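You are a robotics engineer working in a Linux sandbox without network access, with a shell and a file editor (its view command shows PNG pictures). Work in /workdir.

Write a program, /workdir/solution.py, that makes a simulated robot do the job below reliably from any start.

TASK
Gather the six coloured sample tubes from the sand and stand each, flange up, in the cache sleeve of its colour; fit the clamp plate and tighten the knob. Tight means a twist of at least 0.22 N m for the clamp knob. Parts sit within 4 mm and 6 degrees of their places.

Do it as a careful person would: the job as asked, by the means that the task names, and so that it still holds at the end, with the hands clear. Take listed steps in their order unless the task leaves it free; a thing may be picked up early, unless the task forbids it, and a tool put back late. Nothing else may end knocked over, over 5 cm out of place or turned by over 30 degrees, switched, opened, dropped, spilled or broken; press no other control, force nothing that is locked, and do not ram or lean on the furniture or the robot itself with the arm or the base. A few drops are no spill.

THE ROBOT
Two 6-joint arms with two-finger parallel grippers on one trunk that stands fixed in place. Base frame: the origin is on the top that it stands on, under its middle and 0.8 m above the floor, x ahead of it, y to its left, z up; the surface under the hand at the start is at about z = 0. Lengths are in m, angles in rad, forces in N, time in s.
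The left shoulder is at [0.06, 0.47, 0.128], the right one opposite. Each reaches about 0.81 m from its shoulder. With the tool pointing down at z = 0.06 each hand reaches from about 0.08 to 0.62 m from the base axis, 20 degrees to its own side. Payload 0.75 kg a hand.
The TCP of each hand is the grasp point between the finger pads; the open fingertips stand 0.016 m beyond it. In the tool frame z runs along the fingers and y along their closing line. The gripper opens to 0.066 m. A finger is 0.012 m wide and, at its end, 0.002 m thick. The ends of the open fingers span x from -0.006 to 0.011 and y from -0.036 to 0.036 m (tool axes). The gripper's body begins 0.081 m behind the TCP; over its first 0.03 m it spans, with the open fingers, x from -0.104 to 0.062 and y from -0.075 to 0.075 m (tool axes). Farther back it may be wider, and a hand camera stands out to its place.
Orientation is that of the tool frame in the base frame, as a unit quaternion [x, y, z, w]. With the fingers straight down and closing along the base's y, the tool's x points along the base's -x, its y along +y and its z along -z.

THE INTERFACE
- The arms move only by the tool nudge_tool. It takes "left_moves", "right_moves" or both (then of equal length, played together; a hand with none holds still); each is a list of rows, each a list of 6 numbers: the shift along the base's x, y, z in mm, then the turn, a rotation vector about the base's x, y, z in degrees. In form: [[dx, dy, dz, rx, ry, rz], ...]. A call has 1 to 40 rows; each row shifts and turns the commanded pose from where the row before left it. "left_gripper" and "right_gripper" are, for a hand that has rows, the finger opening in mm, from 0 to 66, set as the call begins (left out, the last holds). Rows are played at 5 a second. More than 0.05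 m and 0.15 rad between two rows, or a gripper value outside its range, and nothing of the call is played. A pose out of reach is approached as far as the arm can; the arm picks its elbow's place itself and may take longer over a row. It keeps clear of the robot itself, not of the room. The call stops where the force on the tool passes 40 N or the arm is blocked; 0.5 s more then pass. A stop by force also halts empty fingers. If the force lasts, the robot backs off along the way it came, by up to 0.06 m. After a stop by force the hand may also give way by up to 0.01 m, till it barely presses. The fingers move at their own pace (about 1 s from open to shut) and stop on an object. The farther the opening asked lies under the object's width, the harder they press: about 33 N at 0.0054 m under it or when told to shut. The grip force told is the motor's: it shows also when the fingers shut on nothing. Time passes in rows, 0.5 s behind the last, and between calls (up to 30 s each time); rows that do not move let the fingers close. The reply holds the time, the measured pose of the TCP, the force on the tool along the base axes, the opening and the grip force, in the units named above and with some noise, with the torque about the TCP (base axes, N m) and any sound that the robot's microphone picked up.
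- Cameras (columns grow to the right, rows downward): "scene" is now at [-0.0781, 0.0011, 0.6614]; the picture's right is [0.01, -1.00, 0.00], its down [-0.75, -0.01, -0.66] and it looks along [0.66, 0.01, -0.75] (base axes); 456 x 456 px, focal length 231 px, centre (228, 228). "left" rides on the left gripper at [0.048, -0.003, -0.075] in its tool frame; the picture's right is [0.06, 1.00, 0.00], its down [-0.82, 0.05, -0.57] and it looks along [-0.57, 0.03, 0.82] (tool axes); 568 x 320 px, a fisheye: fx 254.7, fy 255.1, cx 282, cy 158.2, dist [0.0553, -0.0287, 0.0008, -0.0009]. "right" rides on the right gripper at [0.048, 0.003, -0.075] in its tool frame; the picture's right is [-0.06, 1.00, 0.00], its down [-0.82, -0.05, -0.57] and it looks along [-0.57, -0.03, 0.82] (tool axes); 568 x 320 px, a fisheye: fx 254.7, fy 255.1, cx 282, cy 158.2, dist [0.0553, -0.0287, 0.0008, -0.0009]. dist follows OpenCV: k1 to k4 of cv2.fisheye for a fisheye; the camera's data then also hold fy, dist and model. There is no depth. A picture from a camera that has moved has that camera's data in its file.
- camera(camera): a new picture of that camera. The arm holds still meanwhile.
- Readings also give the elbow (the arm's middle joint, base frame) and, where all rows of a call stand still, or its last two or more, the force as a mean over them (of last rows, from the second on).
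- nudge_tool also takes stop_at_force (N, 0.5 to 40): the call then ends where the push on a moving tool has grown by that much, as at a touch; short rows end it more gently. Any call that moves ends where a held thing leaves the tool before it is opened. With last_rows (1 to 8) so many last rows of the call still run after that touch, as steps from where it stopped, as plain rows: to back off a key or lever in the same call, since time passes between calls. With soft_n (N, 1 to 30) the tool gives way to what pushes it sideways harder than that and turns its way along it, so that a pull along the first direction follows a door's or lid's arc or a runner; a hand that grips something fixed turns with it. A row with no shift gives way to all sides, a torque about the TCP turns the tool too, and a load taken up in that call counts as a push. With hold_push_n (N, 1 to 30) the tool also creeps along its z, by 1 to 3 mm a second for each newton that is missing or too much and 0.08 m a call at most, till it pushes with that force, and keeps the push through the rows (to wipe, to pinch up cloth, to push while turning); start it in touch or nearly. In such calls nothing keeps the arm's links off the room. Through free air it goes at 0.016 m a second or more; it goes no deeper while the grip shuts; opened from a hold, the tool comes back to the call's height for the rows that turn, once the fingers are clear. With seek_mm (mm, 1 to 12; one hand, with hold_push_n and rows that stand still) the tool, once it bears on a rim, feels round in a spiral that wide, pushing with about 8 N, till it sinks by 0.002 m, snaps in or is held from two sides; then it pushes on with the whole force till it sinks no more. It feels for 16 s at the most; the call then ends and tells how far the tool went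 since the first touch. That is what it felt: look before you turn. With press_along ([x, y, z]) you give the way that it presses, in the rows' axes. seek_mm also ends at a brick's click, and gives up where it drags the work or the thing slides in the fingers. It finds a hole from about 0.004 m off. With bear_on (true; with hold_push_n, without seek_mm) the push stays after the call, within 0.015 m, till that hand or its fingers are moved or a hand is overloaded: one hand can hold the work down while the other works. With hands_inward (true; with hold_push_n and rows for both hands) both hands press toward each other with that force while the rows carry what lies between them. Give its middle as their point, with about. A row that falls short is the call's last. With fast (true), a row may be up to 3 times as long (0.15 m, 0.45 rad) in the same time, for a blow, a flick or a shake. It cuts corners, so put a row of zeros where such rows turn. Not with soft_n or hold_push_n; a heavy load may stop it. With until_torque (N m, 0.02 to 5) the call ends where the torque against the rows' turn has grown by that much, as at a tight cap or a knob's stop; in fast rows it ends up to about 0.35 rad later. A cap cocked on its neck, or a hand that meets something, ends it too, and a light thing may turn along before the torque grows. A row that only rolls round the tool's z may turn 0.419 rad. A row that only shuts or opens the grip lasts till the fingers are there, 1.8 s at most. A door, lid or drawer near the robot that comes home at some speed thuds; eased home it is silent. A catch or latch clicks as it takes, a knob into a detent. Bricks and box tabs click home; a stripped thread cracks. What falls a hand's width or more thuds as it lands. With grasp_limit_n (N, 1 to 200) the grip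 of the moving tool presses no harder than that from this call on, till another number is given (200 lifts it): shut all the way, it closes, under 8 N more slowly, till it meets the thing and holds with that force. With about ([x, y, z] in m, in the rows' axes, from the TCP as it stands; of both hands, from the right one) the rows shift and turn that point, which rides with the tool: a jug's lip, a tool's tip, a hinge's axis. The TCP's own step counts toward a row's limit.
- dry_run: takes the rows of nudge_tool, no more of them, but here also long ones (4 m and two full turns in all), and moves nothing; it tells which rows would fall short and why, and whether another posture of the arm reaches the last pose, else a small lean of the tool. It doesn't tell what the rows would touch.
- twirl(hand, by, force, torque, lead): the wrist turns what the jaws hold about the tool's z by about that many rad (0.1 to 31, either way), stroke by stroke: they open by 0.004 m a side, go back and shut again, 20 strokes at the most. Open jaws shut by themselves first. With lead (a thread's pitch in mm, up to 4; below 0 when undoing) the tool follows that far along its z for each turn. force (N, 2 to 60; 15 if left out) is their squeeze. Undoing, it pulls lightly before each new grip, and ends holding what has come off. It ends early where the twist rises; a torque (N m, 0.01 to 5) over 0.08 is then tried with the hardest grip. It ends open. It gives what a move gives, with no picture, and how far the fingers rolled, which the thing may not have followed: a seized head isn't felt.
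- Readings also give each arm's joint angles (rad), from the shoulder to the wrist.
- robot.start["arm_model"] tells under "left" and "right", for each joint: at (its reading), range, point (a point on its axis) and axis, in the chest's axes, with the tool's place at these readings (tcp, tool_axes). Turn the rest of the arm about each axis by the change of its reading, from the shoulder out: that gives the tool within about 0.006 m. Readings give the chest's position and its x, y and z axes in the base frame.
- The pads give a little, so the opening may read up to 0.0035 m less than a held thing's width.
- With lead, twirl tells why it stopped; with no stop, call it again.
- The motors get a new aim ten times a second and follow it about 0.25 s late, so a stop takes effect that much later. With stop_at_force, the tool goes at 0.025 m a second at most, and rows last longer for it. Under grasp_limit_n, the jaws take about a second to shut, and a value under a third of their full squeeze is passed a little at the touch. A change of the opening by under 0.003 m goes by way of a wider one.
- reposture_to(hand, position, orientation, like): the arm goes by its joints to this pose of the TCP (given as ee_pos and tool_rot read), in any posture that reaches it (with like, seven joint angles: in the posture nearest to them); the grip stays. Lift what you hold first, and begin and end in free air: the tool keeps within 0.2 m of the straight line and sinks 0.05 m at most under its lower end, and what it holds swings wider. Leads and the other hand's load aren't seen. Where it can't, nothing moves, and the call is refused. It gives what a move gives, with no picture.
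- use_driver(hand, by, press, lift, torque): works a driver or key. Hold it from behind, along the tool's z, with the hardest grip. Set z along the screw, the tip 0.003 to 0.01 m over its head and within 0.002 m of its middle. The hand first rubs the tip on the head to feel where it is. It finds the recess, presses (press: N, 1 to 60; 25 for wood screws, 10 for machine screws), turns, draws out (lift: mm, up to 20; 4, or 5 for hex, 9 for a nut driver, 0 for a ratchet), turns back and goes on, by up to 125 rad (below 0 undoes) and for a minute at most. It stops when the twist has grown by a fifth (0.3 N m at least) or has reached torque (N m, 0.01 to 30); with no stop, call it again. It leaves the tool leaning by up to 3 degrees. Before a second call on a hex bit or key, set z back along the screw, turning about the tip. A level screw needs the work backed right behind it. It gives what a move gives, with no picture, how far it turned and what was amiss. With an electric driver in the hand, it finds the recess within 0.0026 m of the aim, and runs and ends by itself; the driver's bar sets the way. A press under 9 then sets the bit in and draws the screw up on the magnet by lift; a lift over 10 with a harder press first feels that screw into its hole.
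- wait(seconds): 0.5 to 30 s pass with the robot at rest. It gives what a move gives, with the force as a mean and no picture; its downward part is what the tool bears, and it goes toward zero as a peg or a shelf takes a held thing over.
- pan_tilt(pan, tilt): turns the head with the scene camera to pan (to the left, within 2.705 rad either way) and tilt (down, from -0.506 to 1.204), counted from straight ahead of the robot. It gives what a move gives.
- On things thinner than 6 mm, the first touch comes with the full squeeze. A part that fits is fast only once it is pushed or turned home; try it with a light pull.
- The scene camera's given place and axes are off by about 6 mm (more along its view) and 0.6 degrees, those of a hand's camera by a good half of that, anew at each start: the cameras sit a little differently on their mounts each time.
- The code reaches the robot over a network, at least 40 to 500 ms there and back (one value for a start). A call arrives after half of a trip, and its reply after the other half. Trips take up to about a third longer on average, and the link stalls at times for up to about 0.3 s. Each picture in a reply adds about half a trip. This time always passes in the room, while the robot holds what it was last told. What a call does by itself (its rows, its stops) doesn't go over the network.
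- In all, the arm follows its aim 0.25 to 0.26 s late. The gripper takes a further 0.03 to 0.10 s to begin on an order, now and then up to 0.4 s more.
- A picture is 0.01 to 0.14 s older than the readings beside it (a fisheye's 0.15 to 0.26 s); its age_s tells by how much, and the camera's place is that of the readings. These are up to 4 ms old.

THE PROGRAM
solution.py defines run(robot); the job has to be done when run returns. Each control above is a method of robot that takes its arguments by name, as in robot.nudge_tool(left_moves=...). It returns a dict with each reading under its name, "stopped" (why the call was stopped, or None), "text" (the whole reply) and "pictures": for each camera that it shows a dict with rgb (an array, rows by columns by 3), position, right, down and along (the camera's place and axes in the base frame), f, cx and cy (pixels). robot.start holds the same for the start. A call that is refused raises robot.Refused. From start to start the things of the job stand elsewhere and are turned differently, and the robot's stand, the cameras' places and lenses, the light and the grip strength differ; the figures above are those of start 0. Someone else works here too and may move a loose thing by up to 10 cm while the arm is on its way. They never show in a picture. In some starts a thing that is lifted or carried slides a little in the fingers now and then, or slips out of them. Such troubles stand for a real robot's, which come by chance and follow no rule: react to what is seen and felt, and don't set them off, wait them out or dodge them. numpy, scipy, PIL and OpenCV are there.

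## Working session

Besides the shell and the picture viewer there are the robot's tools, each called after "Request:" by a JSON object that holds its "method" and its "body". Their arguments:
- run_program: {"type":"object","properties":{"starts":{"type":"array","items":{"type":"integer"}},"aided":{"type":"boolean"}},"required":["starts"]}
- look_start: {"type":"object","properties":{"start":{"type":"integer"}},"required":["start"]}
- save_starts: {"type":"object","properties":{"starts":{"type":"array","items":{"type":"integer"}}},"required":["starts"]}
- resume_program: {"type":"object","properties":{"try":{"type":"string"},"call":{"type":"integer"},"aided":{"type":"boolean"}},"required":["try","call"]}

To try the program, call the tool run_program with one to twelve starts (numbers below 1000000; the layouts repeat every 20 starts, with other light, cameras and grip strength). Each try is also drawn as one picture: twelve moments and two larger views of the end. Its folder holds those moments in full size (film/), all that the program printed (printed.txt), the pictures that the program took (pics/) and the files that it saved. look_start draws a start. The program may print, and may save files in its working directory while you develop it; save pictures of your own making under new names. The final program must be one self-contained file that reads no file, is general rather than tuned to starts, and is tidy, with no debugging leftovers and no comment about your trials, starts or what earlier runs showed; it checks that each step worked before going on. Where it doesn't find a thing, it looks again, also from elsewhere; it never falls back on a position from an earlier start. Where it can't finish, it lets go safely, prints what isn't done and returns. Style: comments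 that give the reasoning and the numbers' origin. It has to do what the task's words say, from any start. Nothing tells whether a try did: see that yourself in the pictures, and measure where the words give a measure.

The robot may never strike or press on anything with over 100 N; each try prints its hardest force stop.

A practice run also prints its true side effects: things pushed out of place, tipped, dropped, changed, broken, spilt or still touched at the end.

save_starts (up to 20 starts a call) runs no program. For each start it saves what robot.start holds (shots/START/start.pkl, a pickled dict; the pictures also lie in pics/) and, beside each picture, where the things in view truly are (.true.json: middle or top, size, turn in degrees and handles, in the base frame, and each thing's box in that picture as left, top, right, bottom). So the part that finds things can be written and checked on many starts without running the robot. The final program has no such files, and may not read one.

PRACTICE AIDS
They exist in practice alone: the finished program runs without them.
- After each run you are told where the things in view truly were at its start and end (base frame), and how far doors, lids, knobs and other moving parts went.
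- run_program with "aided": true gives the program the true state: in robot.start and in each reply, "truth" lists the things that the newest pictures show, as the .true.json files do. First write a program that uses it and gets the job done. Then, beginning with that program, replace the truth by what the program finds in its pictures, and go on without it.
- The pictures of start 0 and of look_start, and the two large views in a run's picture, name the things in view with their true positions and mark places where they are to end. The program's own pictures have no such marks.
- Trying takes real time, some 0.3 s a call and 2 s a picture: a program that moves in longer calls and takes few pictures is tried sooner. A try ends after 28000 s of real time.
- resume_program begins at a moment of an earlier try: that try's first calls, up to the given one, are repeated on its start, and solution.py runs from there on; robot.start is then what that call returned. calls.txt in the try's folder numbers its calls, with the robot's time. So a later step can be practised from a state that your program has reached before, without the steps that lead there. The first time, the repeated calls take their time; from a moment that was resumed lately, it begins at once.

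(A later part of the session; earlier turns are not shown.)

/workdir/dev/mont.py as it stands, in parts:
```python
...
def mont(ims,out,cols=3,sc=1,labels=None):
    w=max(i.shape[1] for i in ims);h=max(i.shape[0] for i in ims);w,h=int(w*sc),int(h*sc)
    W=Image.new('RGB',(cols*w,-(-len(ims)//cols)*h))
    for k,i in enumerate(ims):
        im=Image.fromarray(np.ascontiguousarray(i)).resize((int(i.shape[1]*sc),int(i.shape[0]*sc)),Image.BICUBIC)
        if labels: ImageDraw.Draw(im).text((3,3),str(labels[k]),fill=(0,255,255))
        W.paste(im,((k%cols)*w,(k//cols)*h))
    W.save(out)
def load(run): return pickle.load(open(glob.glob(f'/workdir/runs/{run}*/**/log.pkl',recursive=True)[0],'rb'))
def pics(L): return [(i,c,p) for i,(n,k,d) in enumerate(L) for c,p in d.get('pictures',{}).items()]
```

```bash
cd /workdir; cat dev/dbg.py dev/mont.py dev/t.py dev/exp_base.py dev/e2.py dev/e3.py dev/cal.py; ls v; ls runs/006_start6 runs/004_start6; cat shots/0/pics/*scene.true.json | head -100
```

```text
import sys,pickle,glob,json,time
sys.path.insert(0,'/workdir/dev')
from mont import *
for _f in sorted(glob.glob('/workdir/src/[a-y]_*.py')): exec(compile(open(_f).read(),_f,'exec'))
np.set_printoptions(precision=4,suppress=True,linewidth=200)
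def overlay(pic,bodies,sc=3,count=None,flip=True,crop=True):
    im=cv2.resize((pic.rgb*255).astype(np.uint8),None,fx=sc,fy=sc,interpolation=cv2.INTER_CUBIC);U=[]
    for i in range(count or len(bodies)):
        E=Edges(pic,bodies,i,3);w=E.match(np.zeros(len(E.uv)),.8)[1]/E.weight;U.append(E.uv)
        for u,ww in zip(E.uv,w): cv2.circle(im,tuple(np.round((u+.5)*sc-.5).astype(int).tolist()),1,(0,255,255) if ww>.5 else (255,0,255),-1)
    U=np.vstack(U)
    if crop and len(U):
        a=np.maximum((U.min(0)-20)*sc,0).astype(int);b=((U.max(0)+20)*sc).astype(int);im=im[a[1]:b[1],a[0]:b[0]]
    return im[::-1,::-1] if flip and pic.lens.bend is not None else im
def truth_tube(t):
    a=math.radians(t['yaw']-90);b=math.radians(t['tilt'])
    return np.array(t['centre']),a
import sys,pickle,glob,numpy as np
from PIL import Image,ImageDraw
def mont(ims,out,cols=3,sc=1,labels=None):
    w=max(i.shape[1] for i in ims);h=max(i.shape[0] for i in ims);w,h=int(w*sc),int(h*sc)
    W=Image.new('RGB',(cols*w,-(-len(ims)//cols)*h))
    for k,i in enumerate(ims):
        im=Image.fromarray(np.ascontiguousarray(i)).resize((int(i.shape[1]*sc),int(i.shape[0]*sc)),Image.BICUBIC)
        if labels: ImageDraw.Draw(im).text((3,3),str(labels[k]),fill=(0,255,255))
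        W.paste(im,((k%cols)*w,(k//cols)*h))
    W.save(out)
def load(run): return pickle.load(open(glob.glob(f'/workdir/runs/{run}*/**/log.pkl',recursive=True)[0],'rb'))
def pics(L): return [(i,c,p) for i,(n,k,d) in enumerate(L) for c,p in d.get('pictures',{}).items()]
exec(open('dbg.py').read())
ims=[]
for s in range(20):
    d=pickle.load(open(f'../shots/{s}/start.pkl','rb'));tr={t['name']:t for t in json.load(open(f'../shots/{s}/pics/000_scene.true.json'))['things']}
    pieces=[p for h in SIDE for p in gripper(tool_at(h,np.array(d[h+'_joint angles'])[[0,1,3,4,5,6]]),.066)]
    data=d['pictures']['scene'];pic=Picture(data,told_pose(data),pieces);t0=time.time()
    C,sc=spot_cache(pic)
    f=fit_thing(pic,CACHE,C,[.01,.01,1e-5,1e-5,1e-5,.1],reaches=(4,3,2));C=f.bodies[0][1]
    pl=np.array(tr['clamp plate']['centre']);Ct=pl-[0,.1675,.054]
    out=f"{s} cache {sc:.2f} {f.share[0]:.2f} {((C[:3,3]-Ct)*1000).round()[:2]} {math.degrees(rotvec(C[:3,:3])[2]):.1f}"
    P,sc=spot_disc(Plan(pic,.048,[(CACHE,C)]),'yellow',.075);out+=f' plate {sc:.2f} {((P[:3,3]-pl)*1000).round()[:2]}'
    K,sc=spot_disc(Plan(pic,.045,[(CACHE,C)]),'dark',.02);out+=f" knob {sc:.2f} {((K[:3,3]-tr['clamp knob']['centre'])*1000).round()[:2]} |"
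    plan=Plan(pic,.018,[(CACHE,C),(PLATE,P)]);B=[(CACHE,C)]
    for c in COLOURS:
        T,sc=spot_tube(plan,c);m,yaw=truth_tube(tr[c+' sample tube'])
        fs=[fit_thing(pic,TUBES[c],g,[.006,.006,1e-5,1e-5,1e-5,.06],reaches=(3,2)) for g in (T,shift(*apply(T,.096*UP))@spin(math.pi)@shift(*-apply(T,.096*UP))@T)]
        T=max(fs,key=lambda f:f.found[0]).bodies[0][1];B.append((TUBES[c],T))
        e=(math.degrees(math.atan2(T[1,2],T[0,2])-yaw)+180)%360-180
        out+=f" {c[0]} {sc:.2f} {fs[0].share[0]:.2f}/{fs[1].share[0]:.2f} {np.linalg.norm(apply(T,.0975*UP)-m)*1000:.0f} {e:.0f};"
    print(out,round(time.time()-t0,1))
import pickle
class Rec:
    def __init__(s,robot):
        s.r=robot;s.last=robot.start;s.log=[('start',{},robot.start)];s.cmd={}
        for h in SIDE: s.sync(h)
    def pose(s,h): return np.array(s.last[h+'_ee_pos']),Rot.from_quat(s.last[h+'_tool_rot']).as_matrix()
    def sync(s,h): s.cmd[h]=s.pose(h)
    def call(s,name,**k):
        d=getattr(s.r,name)(**k);s.log.append((name,k,d))
        if 'left_ee_pos' in d: s.last=d
        return d
    def save(s): pickle.dump(s.log,open('log.pkl','wb'))
    def go(s,h,p,R,grip=None,still=2,step=.03,**k):
        p0,R0=s.cmd[h];d=np.array(p)-p0;w=lg(R@R0.T)
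        n=int(max(1,np.ceil(np.linalg.norm(d)/step),np.ceil(np.linalg.norm(w)/.12)))
        rows=[list(map(float,np.r_[d*1000/n,np.degrees(w)/n]))]*n+[[0]*6]*still
        a={h+'_moves':rows}
        if grip is not None:a[h+'_gripper']=grip
        r=s.call('nudge_tool',**a,**k);s.cmd[h]=(np.array(p,float),R)
        pp,RR=s.pose(h)
        print(len(s.log)-1,h,'go',np.round(p,3),'err',np.round((pp-p)*1000,1),np.round(np.degrees(lg(RR@R.T)),1),'F',r[h+'_ft_force'],'q',r[h+'_joint angles'],'w',r[h+'_grip_width'],r['stopped'],list(r.get('pictures',{})),r['clock'])
        return r
    def rep(s,h,p,R,like=None):
        k={} if like is None else {'like':[float(x) for x in np.insert(like,2,0)]}
        r=s.call('reposture_to',hand=h,position=list(map(float,p)),orientation=list(map(float,Rot.from_matrix(R).as_quat())),**k)
        s.cmd[h]=(np.array(p,float),R);pp,RR=s.pose(h)
        print(len(s.log)-1,h,'rep',np.round(p,3),'err',np.round((pp-p)*1000,1),np.round(np.degrees(lg(RR@R.T)),1),'F',r[h+'_ft_force'],'q',r[h+'_joint angles'],r['stopped'],r['clock'])
        return r
    def cam(s,c): return s.call('camera',camera=c)['pictures'][c]
def hz(az,pitch):
    az,pitch=np.radians(az),np.radians(pitch)
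    z=np.array([np.cos(az)*np.cos(pitch),np.sin(az)*np.cos(pitch),-np.sin(pitch)])
    x=np.array([np.cos(az)*np.sin(pitch),np.sin(az)*np.sin(pitch),np.cos(pitch)])
    return toolR(z,x)
def look(az,el):
    az,el=np.radians(az),np.radians(el)
    z=np.array([np.cos(az)*np.cos(el),np.sin(az)*np.cos(el),-np.sin(el)])
    x=-np.array([np.cos(az)*np.sin(el),np.sin(az)*np.sin(el),np.cos(el)])
    return toolR(z,x)
def goq(r,h,q,still=2,n=None,grip=None,**k):
    q0=r.qc[h];q=np.array(q,float)
    n=n or int(max(1,np.ceil(max(np.linalg.norm(fk(h,q0+(q-q0)*(a+.01))[0]-fk(h,q0+(q-q0)*a)[0])*100/.04 for a in np.linspace(0,1,9))),np.ceil(max(np.linalg.norm(lg(fk(h,q0+(q-q0)*(a+.01))[1]@fk(h,q0+(q-q0)*a)[1].T))*100/.13 for a in np.linspace(0,1,9)))))
    rows=[];p0,R0=r.cmd[h]
    for i in range(1,n+1):
        p,R=fk(h,q0+(q-q0)*i/n);rows.append(list(map(float,np.r_[(p-p0)*1000,np.degrees(lg(R@R0.T))])));p0,R0=p,R
    a={h+'_moves':rows+[[0]*6]*still}
    if grip is not None:a[h+'_gripper']=grip
    d=r.call('nudge_tool',**a,**k);r.cmd[h]=(p0,R0);r.qc[h]=q
    print(len(r.log)-1,h,'dq',np.round((q-q0)*1000).astype(int),'e',np.round((q6(d,h)-q)*1000).astype(int),'F',d[h+'_ft_force'],'T',d[h+'_torque'],d['stopped'])
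    return d
def run(robot):
    r=Rec(robot);r.qc={h:q6(robot.start,h) for h in SIDE}
    try:
        h='right'
        q=ik_all(h,np.array([.33,-.2,.25]),look(45,50))[0]
        r.rep(h,*fk(h,q),like=q);r.qc[h]=q
        goq(r,h,q);goq(r,h,q,10)
        for s in [.004]*6+[-.004]*10+[.001]*6+[.05,-.05,.1,-.1,.03,-.03,.03,-.03]:
            q=q+s;goq(r,h,q,0)
        r.call('wait',seconds=5);print(q6(r.last,h)-q)
        for g in (66,45,23,0,66):
            goq(r,h,q,7,grip=g);r.cam(h)
        for t in ([q[0],q[1],q[2],0,.5,1.5],[q[0],q[1]-.1,q[2]+.1,0,-.5,1.5],[q[0],q[1]-.1,q[2]+.1,1.5,-.5,1.5],[q[0],q[1]-.1,q[2]+.1,2.8,-.5,.3],[q[0],q[1]-.1,q[2]+.1,2.8,.4,.3]):
            goq(r,h,t)
        r.cam(h);r.cam('scene')
        print(robot.dry_run(right_moves=[[0,0,100,0,0,0],[400,0,0,0,0,0]])['text'])
    finally: r.save()
def run(robot):
    r=Rec(robot)
    try:
        r.go('left',[.24,.22,.30],look(-60,80))
        r.go('left',[.20,.14,.24],look(-80,35))
        r.go('right',[.24,-.10,.25],look(60,90),grip=27)
        for az in (100,55,10,-35,-80):
            r.go('right',[.24,-.07,.17],look(az,90),still=4);r.cam('left')
        r.go('right',[.24,-.07,.22],look(10,90),still=4)
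        r.go('right',[.24,-.0,.22],look(90,45),still=4);r.cam('left')
    finally: r.save()
def calib(V,build,G,free,its=6,reach=3,sig=.7,verbose=True):
    G=dict(G)
    for it in range(its):
        sh=build(G);shs=[build({**G,k:G[k]+1e-5}) for k in free];n=len(free)
        A=np.eye(n)*1e4;b=np.zeros(n);qs=[]
        for v in V:
            pic=v['pic'];v['P'],q,E=fit1(pic,sh,v['P'],reaches=(reach,));qs.append(q)
            E=edges(pic,[(sh,v['P'])],0,reach)
            def res(P,s): return ((proj_c(pic,s.points(E['k'],E['f'],E['th'])@P[0].T+P[1])-E['uv'])*E['n']).sum(1)
            Jc=np.stack([res(move(v['P'],e*1e-5),sh)/1e-5 for e in np.eye(6)],1)
            Jg=np.stack([res(v['P'],s)/1e-5 for s in shs],1)
            tg,w=assign(E,np.zeros(len(E['k'])),sig)
            Hcc=Jc.T@(Jc*w[:,None])+np.eye(6)*1e2;Hcg=Jc.T@(Jg*w[:,None]);K=np.linalg.solve(Hcc,Hcg)
            A+=Jg.T@(Jg*w[:,None])-Hcg.T@K;b+=Jg.T@(w*tg)-K.T@(Jc.T@(w*tg))
        x=np.linalg.solve(A,b)
        for k,d in zip(free,x):G[k]+=d
    if verbose: print(np.round(qs,2));print({k:round(float(G[k])*1000,2) for k in G})
    return G
a.png
all.png
b.png
runs/004_start6:
calls.txt
film
film.png
log.pkl
pics
printed.txt
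solution.py

runs/006_start6:
calls.txt
film
film.png
log.pkl
pics
printed.txt
solution.py
{"time_s": 0.0, "things": [{"name": "red sample tube", "centre": [0.262, -0.039, 0.016], "size": [0.041, 0.041, 0.195], "yaw": 0.0, "tilt": 93, "foot_top_z": [-0.01, 0.041], "box": [212, 276, 276, 290]}, {"name": "yellow sample tube", "centre": [0.464, -0.33, 0.016], "size": [0.041, 0.041, 0.195], "yaw": 72.0, "tilt": 93, "foot_top_z": [-0.01, 0.041], "box": [316, 211, 329, 257]}, {"name": "green sample tube", "centre": [0.28, 0.184, 0.016], "size": [0.041, 0.041, 0.195], "yaw": -168.0, "tilt": 93, "foot_top_z": [-0.01, 0.041], "box": [138, 270, 203, 289]}, {"name": "blue sample tube", "centre": [0.419, -0.215, 0.016], "size": [0.041, 0.041, 0.195], "yaw": 84.0, "tilt": 93, "foot_top_z": [-0.01, 0.041], "box": [285, 218, 297, 269]}, {"name": "orange sample tube", "centre": [0.369, -0.079, 0.016], "size": [0.041, 0.041, 0.195], "yaw": 36.0, "tilt": 93, "foot_top_z": [-0.01, 0.041], "box": [229, 236, 280, 272]}, {"name": "purple sample tube", "centre": [0.456, 0.32, 0.016], "size": [0.041, 0.041, 0.195], "yaw": -66.0, "tilt": 93, "foot_top_z": [-0.01, 0.041], "box": [138, 223, 154, 258]}, {"name": "clamp plate", "centre": [0.459, 0.182, 0.054], "size": [0.15, 0.15, 0.02], "yaw": -90.0, "tilt": 0, "foot_top_z": [0.044, 0.064], "box": [158, 214, 201, 246]}, {"name": "clamp knob", "centre": [0.377, 0.102, 0.042], "size": [0.04, 0.04, 0.024], "yaw": -90.0, "tilt": 0, "foot_top_z": [0.03, 0.054], "box": [194, 241, 206, 254]}, {"name": "crust crumb", "centre": [0.304, -0.079, 0.004], "size": [0.013, 0.011, 0.007], "yaw": 0.0, "tilt": 0, "foot_top_z": [0.0, 0.007]}, {"name": "crust crumb", "centre": [0.316, 0.143, 0.004], "size": [0.011, 0.009, 0.007], "yaw": -83.0, "tilt": 0, "foot_top_z":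 [0.0, 0.007]}, {"name": "crust crumb", "centre": [0.338, 0.157, 0.004], "size": [0.014, 0.01, 0.008], "yaw": -90.0, "tilt": 0, "foot_top_z": [0.0, 0.008]}, {"name": "crust crumb", "centre": [0.334, -0.152, 0.004], "size": [0.013, 0.012, 0.008], "yaw": 28.0, "tilt": 0, "foot_top_z": [0.0, 0.008]}, {"name": "crust crumb", "centre": [0.251, 0.198, 0.004], "size": [0.009, 0.008, 0.008], "yaw": -1.0, "tilt": 0, "foot_top_z": [0.0, 0.008]}, {"name": "crust crumb", "centre": [0.309, 0.233, 0.004], "size": [0.012, 0.01, 0.007], "yaw": 4.0, "tilt": 0, "foot_top_z": [0.0, 0.007]}, {"name": "crust crumb", "centre": [0.255, 0.152, 0.003], "size": [0.011, 0.009, 0.006], "yaw": -69.0, "tilt": 0, "foot_top_z": [0.0, 0.006]}, {"name": "crust crumb", "centre": [0.353, 0.211, 0.004], "size": [0.011, 0.009, 0.007], "yaw": -29.0, "tilt": 0, "foot_top_z": [0.0, 0.007]}]}
```

View /workdir/start0/pics/000_scene.png

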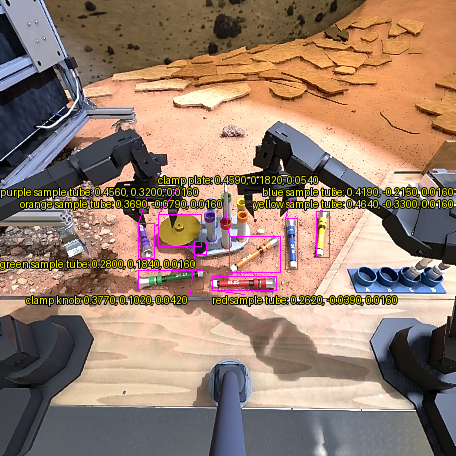

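```bash
cd /workdir/dev; cat > m.py <<'E'
from mont import *
L=load('004');P=pics(L)
print([(i,c) for i,c,p in P])
mont([p['rgb'][::-1,::-1] if c!='scene' else p['rgb'] for i,c,p in P if c!='scene'][2:14],'../v/a.png',cols=3,labels=[(i,c) for i,c,p in P if c!='scene'][2:14])
E
python m.py; cat ../runs/004_start6/printed.txt | cut -c1-220 | head -40
```

```text
[(0, 'scene'), (0, 'right'), (0, 'left')]
1 right dq [ -180 -1064  1621    -2 -1280  -955] e [-12   1 -12  38  27 -40] F [3.1, 6.0, 1.4] T [0.0, 0.06, -0.09] None
2 right dq [0 0 0 0 0 0] e [-14   1 -12  40  25 -40] F [3.2, 3.6, 1.9] T [0.0, 0.04, -0.08] None
3 right dq [4 4 4 4 4 4] e [-18  -3 -11  40  21 -44] F [2.8, 4.2, 3.0] T [-0.07, 0.02, 0.02] None
4 right dq [4 4 4 4 4 4] e [-22  -7 -13  39  23 -48] F [2.7, 0.5, 3.3] T [0.04, -0.14, 0.03] None
5 right dq [4 4 4 4 4 4] e [-24 -11 -12  42  22 -50] F [2.2, 0.5, 2.2] T [-0.03, -0.11, 0.08] None
6 right dq [-4 -4 -4 -4 -4 -4] e [-20  -7  -8  46  21 -46] F [2.0, 0.9, 1.5] T [-0.06, 0.13, 0.01] None
7 right dq [-4 -4 -4 -4 -4 -4] e [-16  -3  -4  47  25 -42] F [-2.2, 0.9, -0.4] T [0.02, 0.13, -0.03] None
8 right dq [-4 -4 -4 -4 -4 -4] e [-15   1   0  47  25 -44] F [-1.8, 0.6, -2.1] T [-0.06, 0.11, -0.1] None
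9 right dq [-4 -4 -4 -4 -4 -4] e [-11   2   4  44  28 -41] F [0.0, 0.0, -2.9] T [-0.02, 0.16, 0.01] None
10 right dq [-4 -4 -4 -4 -4 -4] e [-11   2   3  46  28 -44] F [-2.2, 1.6, -3.9] T [-0.1, 0.12, -0.1] None
11 right dq [-4 -4 -4 -4 -4 -4] e [ -9   1   3  42  27 -39] F [0.3, -0.3, -5.0] T [-0.07, 0.07, 0.07] None
12 right dq [-4 -4 -4 -4 -4 -4] e [ -6   1   2  39  26 -35] F [-1.2, 0.3, -3.9] T [-0.07, 0.11, 0.01] None
13 right dq [-4 -4 -4 -4 -4 -4] e [ -9   0   3  46  24 -45] F [-1.7, 1.4, -3.2] T [-0.09, 0.08, -0.07] None
14 right dq [-4 -4 -4 -4 -4 -4] e [ -9   1   1  45  23 -41] F [0.1, 0.7, -2.8] T [-0.07, 0.17, 0.01] None
15 right dq [-4 -4 -4 -4 -4 -4] e [ -8   3  -2  47  31 -40] F [-0.1, 1.7, -4.6] T [0.04, -0.02, -0.1] None
16 right dq [-4 -4 -4 -4 -4 -4] e [ -9   5  -6  49  35 -45] F [-1.3, 0.7, -2.9] T [0.03, 0.13, -0.08] None
17 right dq [-4 -4 -4 -4 -4 -4] e [ -7   7  -4  46  30 -39] F [-0.7, 1.0, -4.7] T [-0.02, 0.16, -0.08] None
18 right dq [4 4 4 4 4 4] e [-11   2  -8  48  22 -48] F [0.4, 1.7, -0.5] T [-0.1, 0.09, -0.06] None
19 right dq [4 4 4 4 4 4] e [-15  -2 -12  49  20 -52] F [1.2, 1.4, 1.1] T [0.01, -0.06, 0.03] None
20 right dq [4 4 4 4 4 4] e [-19  -6 -16  47  23 -56] F [1.1, 0.4, 1.7] T [-0.01, -0.06, 0.05] None
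21 right dq [4 4 4 4 4 4] e [-21  -9 -17  48  23 -55] F [-0.3, -0.9, 1.9] T [0.0, -0.19, 0.05] None
22 right dq [4 4 4 4 4 4] e [-25 -13 -17  47  22 -56] F [1.5, -0.2, 3.3] T [-0.05, -0.14, 0.08] None
23 right dq [4 4 4 4 4 4] e [-19 -10 -18  38  22 -44] F [1.0, -1.3, 1.8] T [0.05, -0.06, 0.09] None
24 right dq [4 4 4 4 4 4] e [-18 -14 -15  34  19 -37] F [0.6, -1.0, 2.7] T [-0.04, -0.04, 0.09] None
25 right dq [4 4 4 4 4 4] e [-18 -11 -17  37  24 -41] F [0.8, -0.8, 0.9] T [0.07, -0.07, 0.0] None
26 right dq [4 4 4 4 4 4] e [-19 -13 -16  35  22 -40] F [0.2, 0.3, 3.8] T [-0.11, -0.02, 0.08] None
27 right dq [4 4 4 4 4 4] e [-18 -13 -16  34  25 -44] F [1.1, 0.0, 1.8] T [0.02, -0.12, 0.07] None
28 right dq [4 4 4 4 4 4] e [-18 -14 -17  34  23 -39] F [1.4, -0.9, 2.3] T [-0.04, -0.13, 0.09] None
29 right dq [4 4 4 4 4 4] e [-19 -18 -10  33  19 -40] F [0.2, -0.8, 2.5] T [-0.04, -0.13, 0.09] None
Traceback (most recent call last):
  File "solution.py", line 119, in run
    q=q+s;goq(r,h,q,0)
          ~~~^^^^^^^^^
  File "solution.py", line 109, in goq
    d=r.call('nudge_tool',**a,**k);r.cmd[h]=(p0,R0);r.qc[h]=q
  File "solution.py", line 70, in callTraceback (most recent call last):
  File "/workdir/dev/m.py", line 4, in <module>
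    mont([p['rgb'][::-1,::-1] if c!='scene' else p['rgb'] for i,c,p in P if c!='scene'][2:14],'../v/a.png',cols=3,labels=[(i,c) for i,c,p in P if c!='scene'][2:14])
    ~~~~^^^^^^^^^^^^^^^^^^^^^^^^^^^^^^^^^^^^^^^^^^^^^^^^^^^^^^^^^^^^^^^^^^^^^^^^^^^^^^^^^^^^^^^^^^^^^^^^^^^^^^^^^^^^^^^^^^^^^^^^^^^^^^^^^^^^^^^^^^^^^^^^^^^^^^^^^^^^
  File "/workdir/dev/mont.py", line 4, in mont
    w=max(i.shape[1] for i in ims);h=max(i.shape[0] for i in ims);w,h=int(w*sc),int(h*sc)
ValueError: max() iterable argument is empty
```

View /workdir/v/a.png

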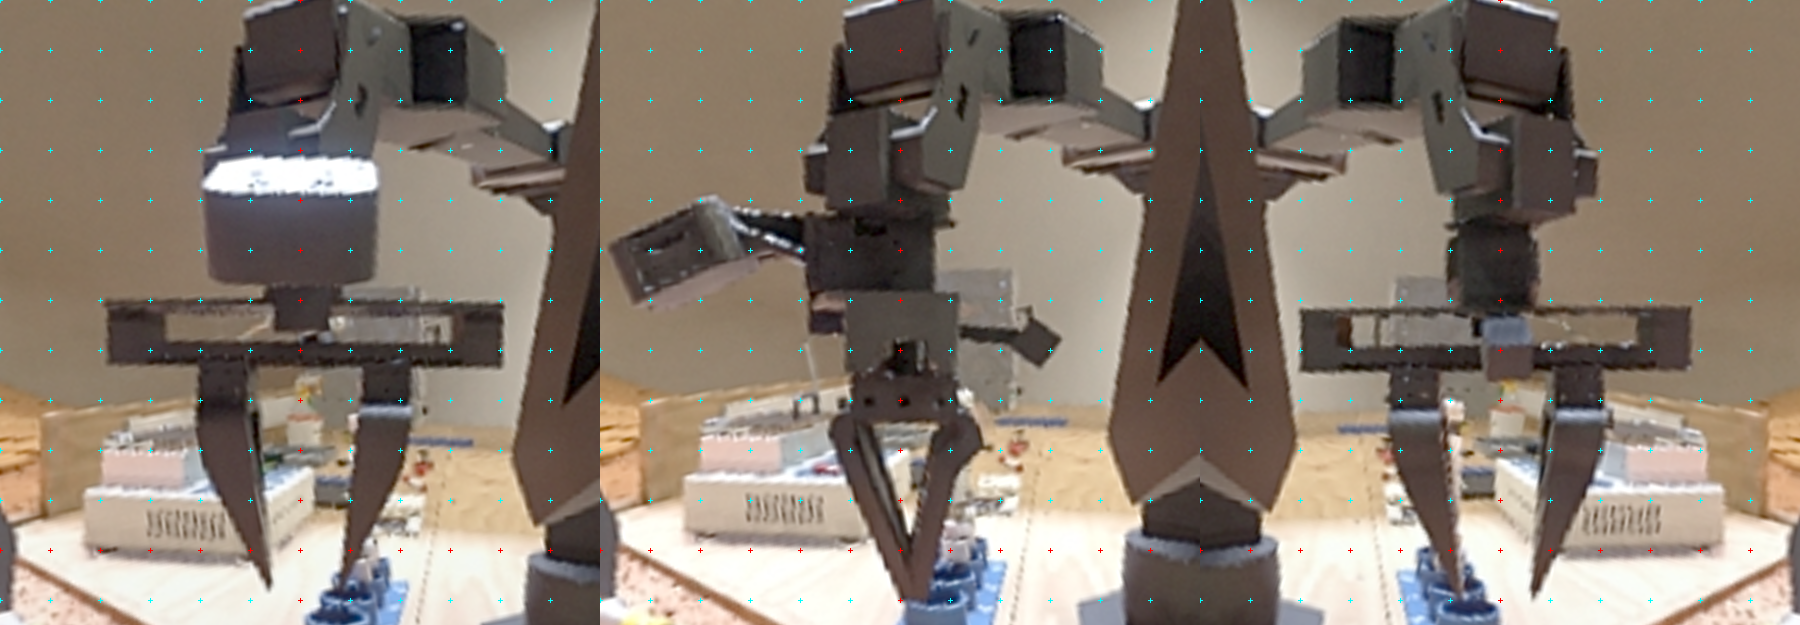

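```bash
cd /workdir/dev; cat > m.py <<'E'
from mont import *
L=load('003');P=pics(L)
print([(i,c) for i,c,p in P])
mont([p['rgb'][::-1,::-1] if c!='scene' else p['rgb'] for i,c,p in P if c!='scene'][2:14],'../v/a.png',cols=3,labels=[(i,c) for i,c,p in P if c!='scene'][2:14])
E
python m.py; cat ../runs/005_start6/printed.txt | cut -c1-220 | head -50; cat e1.py
```

```text
[(0, 'scene'), (0, 'right'), (0, 'left'), (3, 'scene'), (5, 'left'), (7, 'left'), (9, 'left'), (11, 'left'), (13, 'left'), (15, 'left'), (17, 'left'), (19, 'left'), (21, 'left'), (23, 'left'), (25, 'left'), (27, 'left'), (29, 'left'), (32, 'right'), (34, 'right'), (36, 'right'), (38, 'right'), (40, 'right'), (42, 'right'), (44, 'right'), (46, 'right'), (48, 'right'), (50, 'right')]
1 right rep [ 0.33 -0.2   0.25] err [-0.6  1.4 -8.2] [-0.9  1.2  0.2] F [2.5, 5.3, 3.1] q [0.789, -0.326, 0.0, 2.009, 0.002, 0.789, 0.0] None 2.7
2 right dq [0 0 0 0 0 0] e [ 4 17  4  3  6 -2] F [3.2, 4.9, 2.1] T [-0.09, 0.1, -0.09] None
3 right dq [0 0 0 0 0 0] e [ 2 17  4  3  6 -2] F [1.9, 4.5, 2.1] T [-0.05, 0.07, -0.05] None
4 right dq [4 4 4 4 4 4] e [-2 13  1 -2  2 -6] F [3.6, 2.3, 2.4] T [0.12, -0.1, 0.05] None
5 right dq [4 4 4 4 4 4] e [ -6   9   4  -5   0 -10] F [2.3, 2.5, 1.6] T [0.01, -0.12, 0.03] None
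6 right dq [4 4 4 4 4 4] e [ -8   5   7   5  -2 -12] F [1.8, -0.1, 1.8] T [-0.01, -0.09, 0.05] None
7 right dq [4 4 4 4 4 4] e [-3  4  5 -2  4 -4] F [0.8, -1.1, 2.3] T [0.07, -0.1, 0.06] None
8 right dq [4 4 4 4 4 4] e [-4  2  8 -6  0 -1] F [2.6, 1.6, 3.3] T [-0.1, 0.04, 0.08] None
9 right dq [4 4 4 4 4 4] e [-4  0  6 -5 -4  0] F [1.6, -0.2, 3.7] T [-0.01, -0.15, 0.08] None
10 right dq [-4 -4 -4 -4 -4 -4] e [ 0  6 12  1  5  1] F [-1.7, -0.6, -1.4] T [0.06, -0.09, -0.04] None
11 right dq [-4 -4 -4 -4 -4 -4] e [ 4 10 16 -2  8  5] F [0.3, -1.7, -3.0] T [-0.01, 0.01, 0.07] None
12 right dq [-4 -4 -4 -4 -4 -4] e [ 8 14 18 -3  6  9] F [1.7, 2.2, -1.3] T [-0.06, 0.16, -0.05] None
13 right dq [-4 -4 -4 -4 -4 -4] e [12 16 18 -1  9 11] F [-1.7, -0.8, -4.0] T [0.11, -0.04, -0.09] None
14 right dq [-4 -4 -4 -4 -4 -4] e [ 9 15 21  3  6  8] F [-0.2, 1.9, -2.7] T [-0.02, 0.16, -0.11] None
15 right dq [-4 -4 -4 -4 -4 -4] e [ 9 17 19  0 10  3] F [0.0, 0.7, -3.6] T [0.01, 0.14, -0.08] None
16 right dq [-4 -4 -4 -4 -4 -4] e [11 14 20 -8 10  9] F [-0.4, -0.4, -3.3] T [-0.09, 0.08, 0.08] None
17 right dq [-4 -4 -4 -4 -4 -4] e [14 18 17 -6 12 13] F [-1.4, -0.1, -4.2] T [-0.07, 0.1, -0.03] None
18 right dq [-4 -4 -4 -4 -4 -4] e [ 9 18 19  2  8  5] F [-0.5, 2.0, -3.5] T [-0.02, 0.13, -0.06] None
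19 right dq [-4 -4 -4 -4 -4 -4] e [ 4 19 20  6  6 -5] F [-0.4, -0.1, -5.0] T [-0.01, 0.04, 0.0] None
20 right dq [1 1 1 1 1 1] e [ 3 16 15 -6  7  5] F [1.3, -0.8, -2.3] T [-0.02, 0.04, 0.07] None
21 right dq [1 1 1 1 1 1] e [ 2 15 14 -7  4  7] F [0.4, 0.2, -2.4] T [0.02, -0.12, -0.01] None
22 right dq [1 1 1 1 1 1] e [ 1 14 13 -6  5  6] F [1.6, -0.1, -1.1] T [-0.1, 0.03, 0.07] None
23 right dq [1 1 1 1 1 1] e [ 0 13 12 -7  2  5] F [2.3, 0.9, 0.1] T [-0.07, 0.1, -0.01] None
24 right dq [1 1 1 1 1 1] e [-1 12 11 -8  5  4] F [-0.2, -0.6, -1.4] T [0.0, -0.17, 0.06] None
25 right dq [1 1 1 1 1 1] e [-2 11 10 -9  6  5] F [2.6, 0.5, -0.3] T [-0.06, -0.06, 0.09] None
26 right dq [50 50 50 50 50 50] e [  4   7  -3 -14  -1   9] F [1.2, 0.8, 2.2] T [0.0, -0.19, 0.08] None
27 right dq [-50 -50 -50 -50 -50 -50] e [10 18 17  0 11  7] F [0.1, 0.9, -3.6] T [-0.02, 0.2, -0.05] None
28 right dq [100 100 100 100 100 100] e [-2 -2  3 -6  0 -1] F [1.5, 0.3, 1.8] T [0.03, -0.15, 0.13] None
29 right dq [-100 -100 -100 -100 -100 -100] e [ 7 22 22  1  4  8] F [-0.9, 0.2, -3.5] T [-0.04, 0.18, -0.04] None
30 right dq [30 30 30 30 30 30] e [  0   2   6 -10  -3   4] F [1.0, 0.5, 2.1] T [0.02, -0.09, -0.04] None
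31 right dq [-30 -30 -30 -30 -30 -30] e [ 5 15 24  0  9  5] F [-1.0, 1.5, -2.7] T [-0.09, 0.13, -0.09] None
32 right dq [30 30 30 30 30 30] e [-7 -1  8 -6 -3 -8] F [1.4, -1.1, 2.9] T [-0.02, -0.17, 0.07] None
33 right dq [-30 -30 -30 -30 -30 -30] e [ -5  15  35  15  -1 -13] F [-0.5, 0.9, -4.1] T [-0.01, 0.13, -0.06] None
[-0.0074  0.0126  0.0311  0.008  -0.0052 -0.013 ]
35 right dq [0 0 0 0 0 0] e [ -7  13  29   8  -5 -13] F [-0.1, 0.4, -2.9] T [0.06, 0.02, -0.06] None
37 right dq [0 0 0 0 0 0] e [ -7  11  28   8  -5 -13] F [0.6, 0.9, -1.6] T [-0.03, 0.03, -0.07] None
39 right dq [0 0 0 0 0 0] e [ -7  11  28   8  -8 -13] F [1.3, 1.4, -0.1] T [-0.07, 0.11, -0.06] None
41 right dq [0 0 0 0 0 0] e [ -7  11  26   8  -3 -13] F [1.7, 3.0, -0.9] T [-0.05, 0.11, -0.04] None
43 right dq [0 0 0 0 0 0] e [ -7   9  26   5  -3 -13] F [-0.2, -0.4, -1.7] T [0.1, -0.05, 0.02] None
45 right dq [   0    0    0   10 -271 1510] e [ -5   9  15  16  11 -22] F [-2.3, -3.5, -2.9] T [-0.12, 0.08, 0.05] None
46 right dq [    0  -100   100     0 -1000     0] e [   0   69  -53  155  524 -156] F [3.5, 3.8, 1.1] T [-0.11, 0.14, 0.09] None
47 right dq [   0    0    0 1500    0    0] e [-389  162  160  696  990 -795] F [-0.6, 1.0, 1.6] T [-0.08, -0.03, -0.07] None
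48 right dq [    0     0     0  1300     0 -1200] e [ -367   286   130 -1437  1163  1302] F [-4.9, -1.9, -0.5] T [-0.08, -0.06, -0.1] None
49 right dq [  0   0   0   0 900   0] e [-307  352   -1 -707  752  463] F [-5.6, -2.6, -1.0] T [-0.04, 0.08, -0.17] None
right hand would fall short: row 2 (row 2: the arm is stretched; short by 0.156 m and 0.0 rad; no clear posture reaches the last pose from here)
def look(az,el):
    # natural roll: camera under the tool; camera looks 35 deg above tool z
    az,el=np.radians(az),np.radians(el)
    z=np.array([np.cos(az)*np.cos(el),np.sin(az)*np.cos(el),-np.sin(el)])
    x=-np.array([np.cos(az)*np.sin(el),np.sin(az)*np.sin(el),np.cos(el)])
    return toolR(z,x)
def run(robot):
    r=Rec(robot)
    try:
        C=np.array([.459,.022,0])
        r.go('left',[.28,.30,.30],look(-40,90))
        r.go('right',[.28,-.30,.30],look(40,90))
        r.cam('scene')
        for h in SIDE:
            s=SIDE[h]
            for az,el,rad,z in [(-48,90,.17,.30),(-48,90,.12,.25),(-48,70,.16,.24),(-48,55,.17,.17),(-48,45,.15,.20),(-48,50,.10,.27),(-15,55,.16,.2),(10,65,.16,.22),(-30,60,.18,.25),(-75,55,.17,.2),(-90,70,.17,.2),(-48,100,.12,.24),(-48,70,.22,.30)]:
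                az*=s
                p=C-rad*np.array([np.cos(np.radians(az)),np.sin(np.radians(az)),0])+[0,0,z]
                if not ik_all(h,p,look(az,el)): print('skip',az,el,rad,z);continue
                r.go(h,p,look(az,el));r.cam(h)
            r.go(h,[.28,.30*s,.30],look(-40*s,90))
        print(r.last['text'])
    finally: r.save()
```

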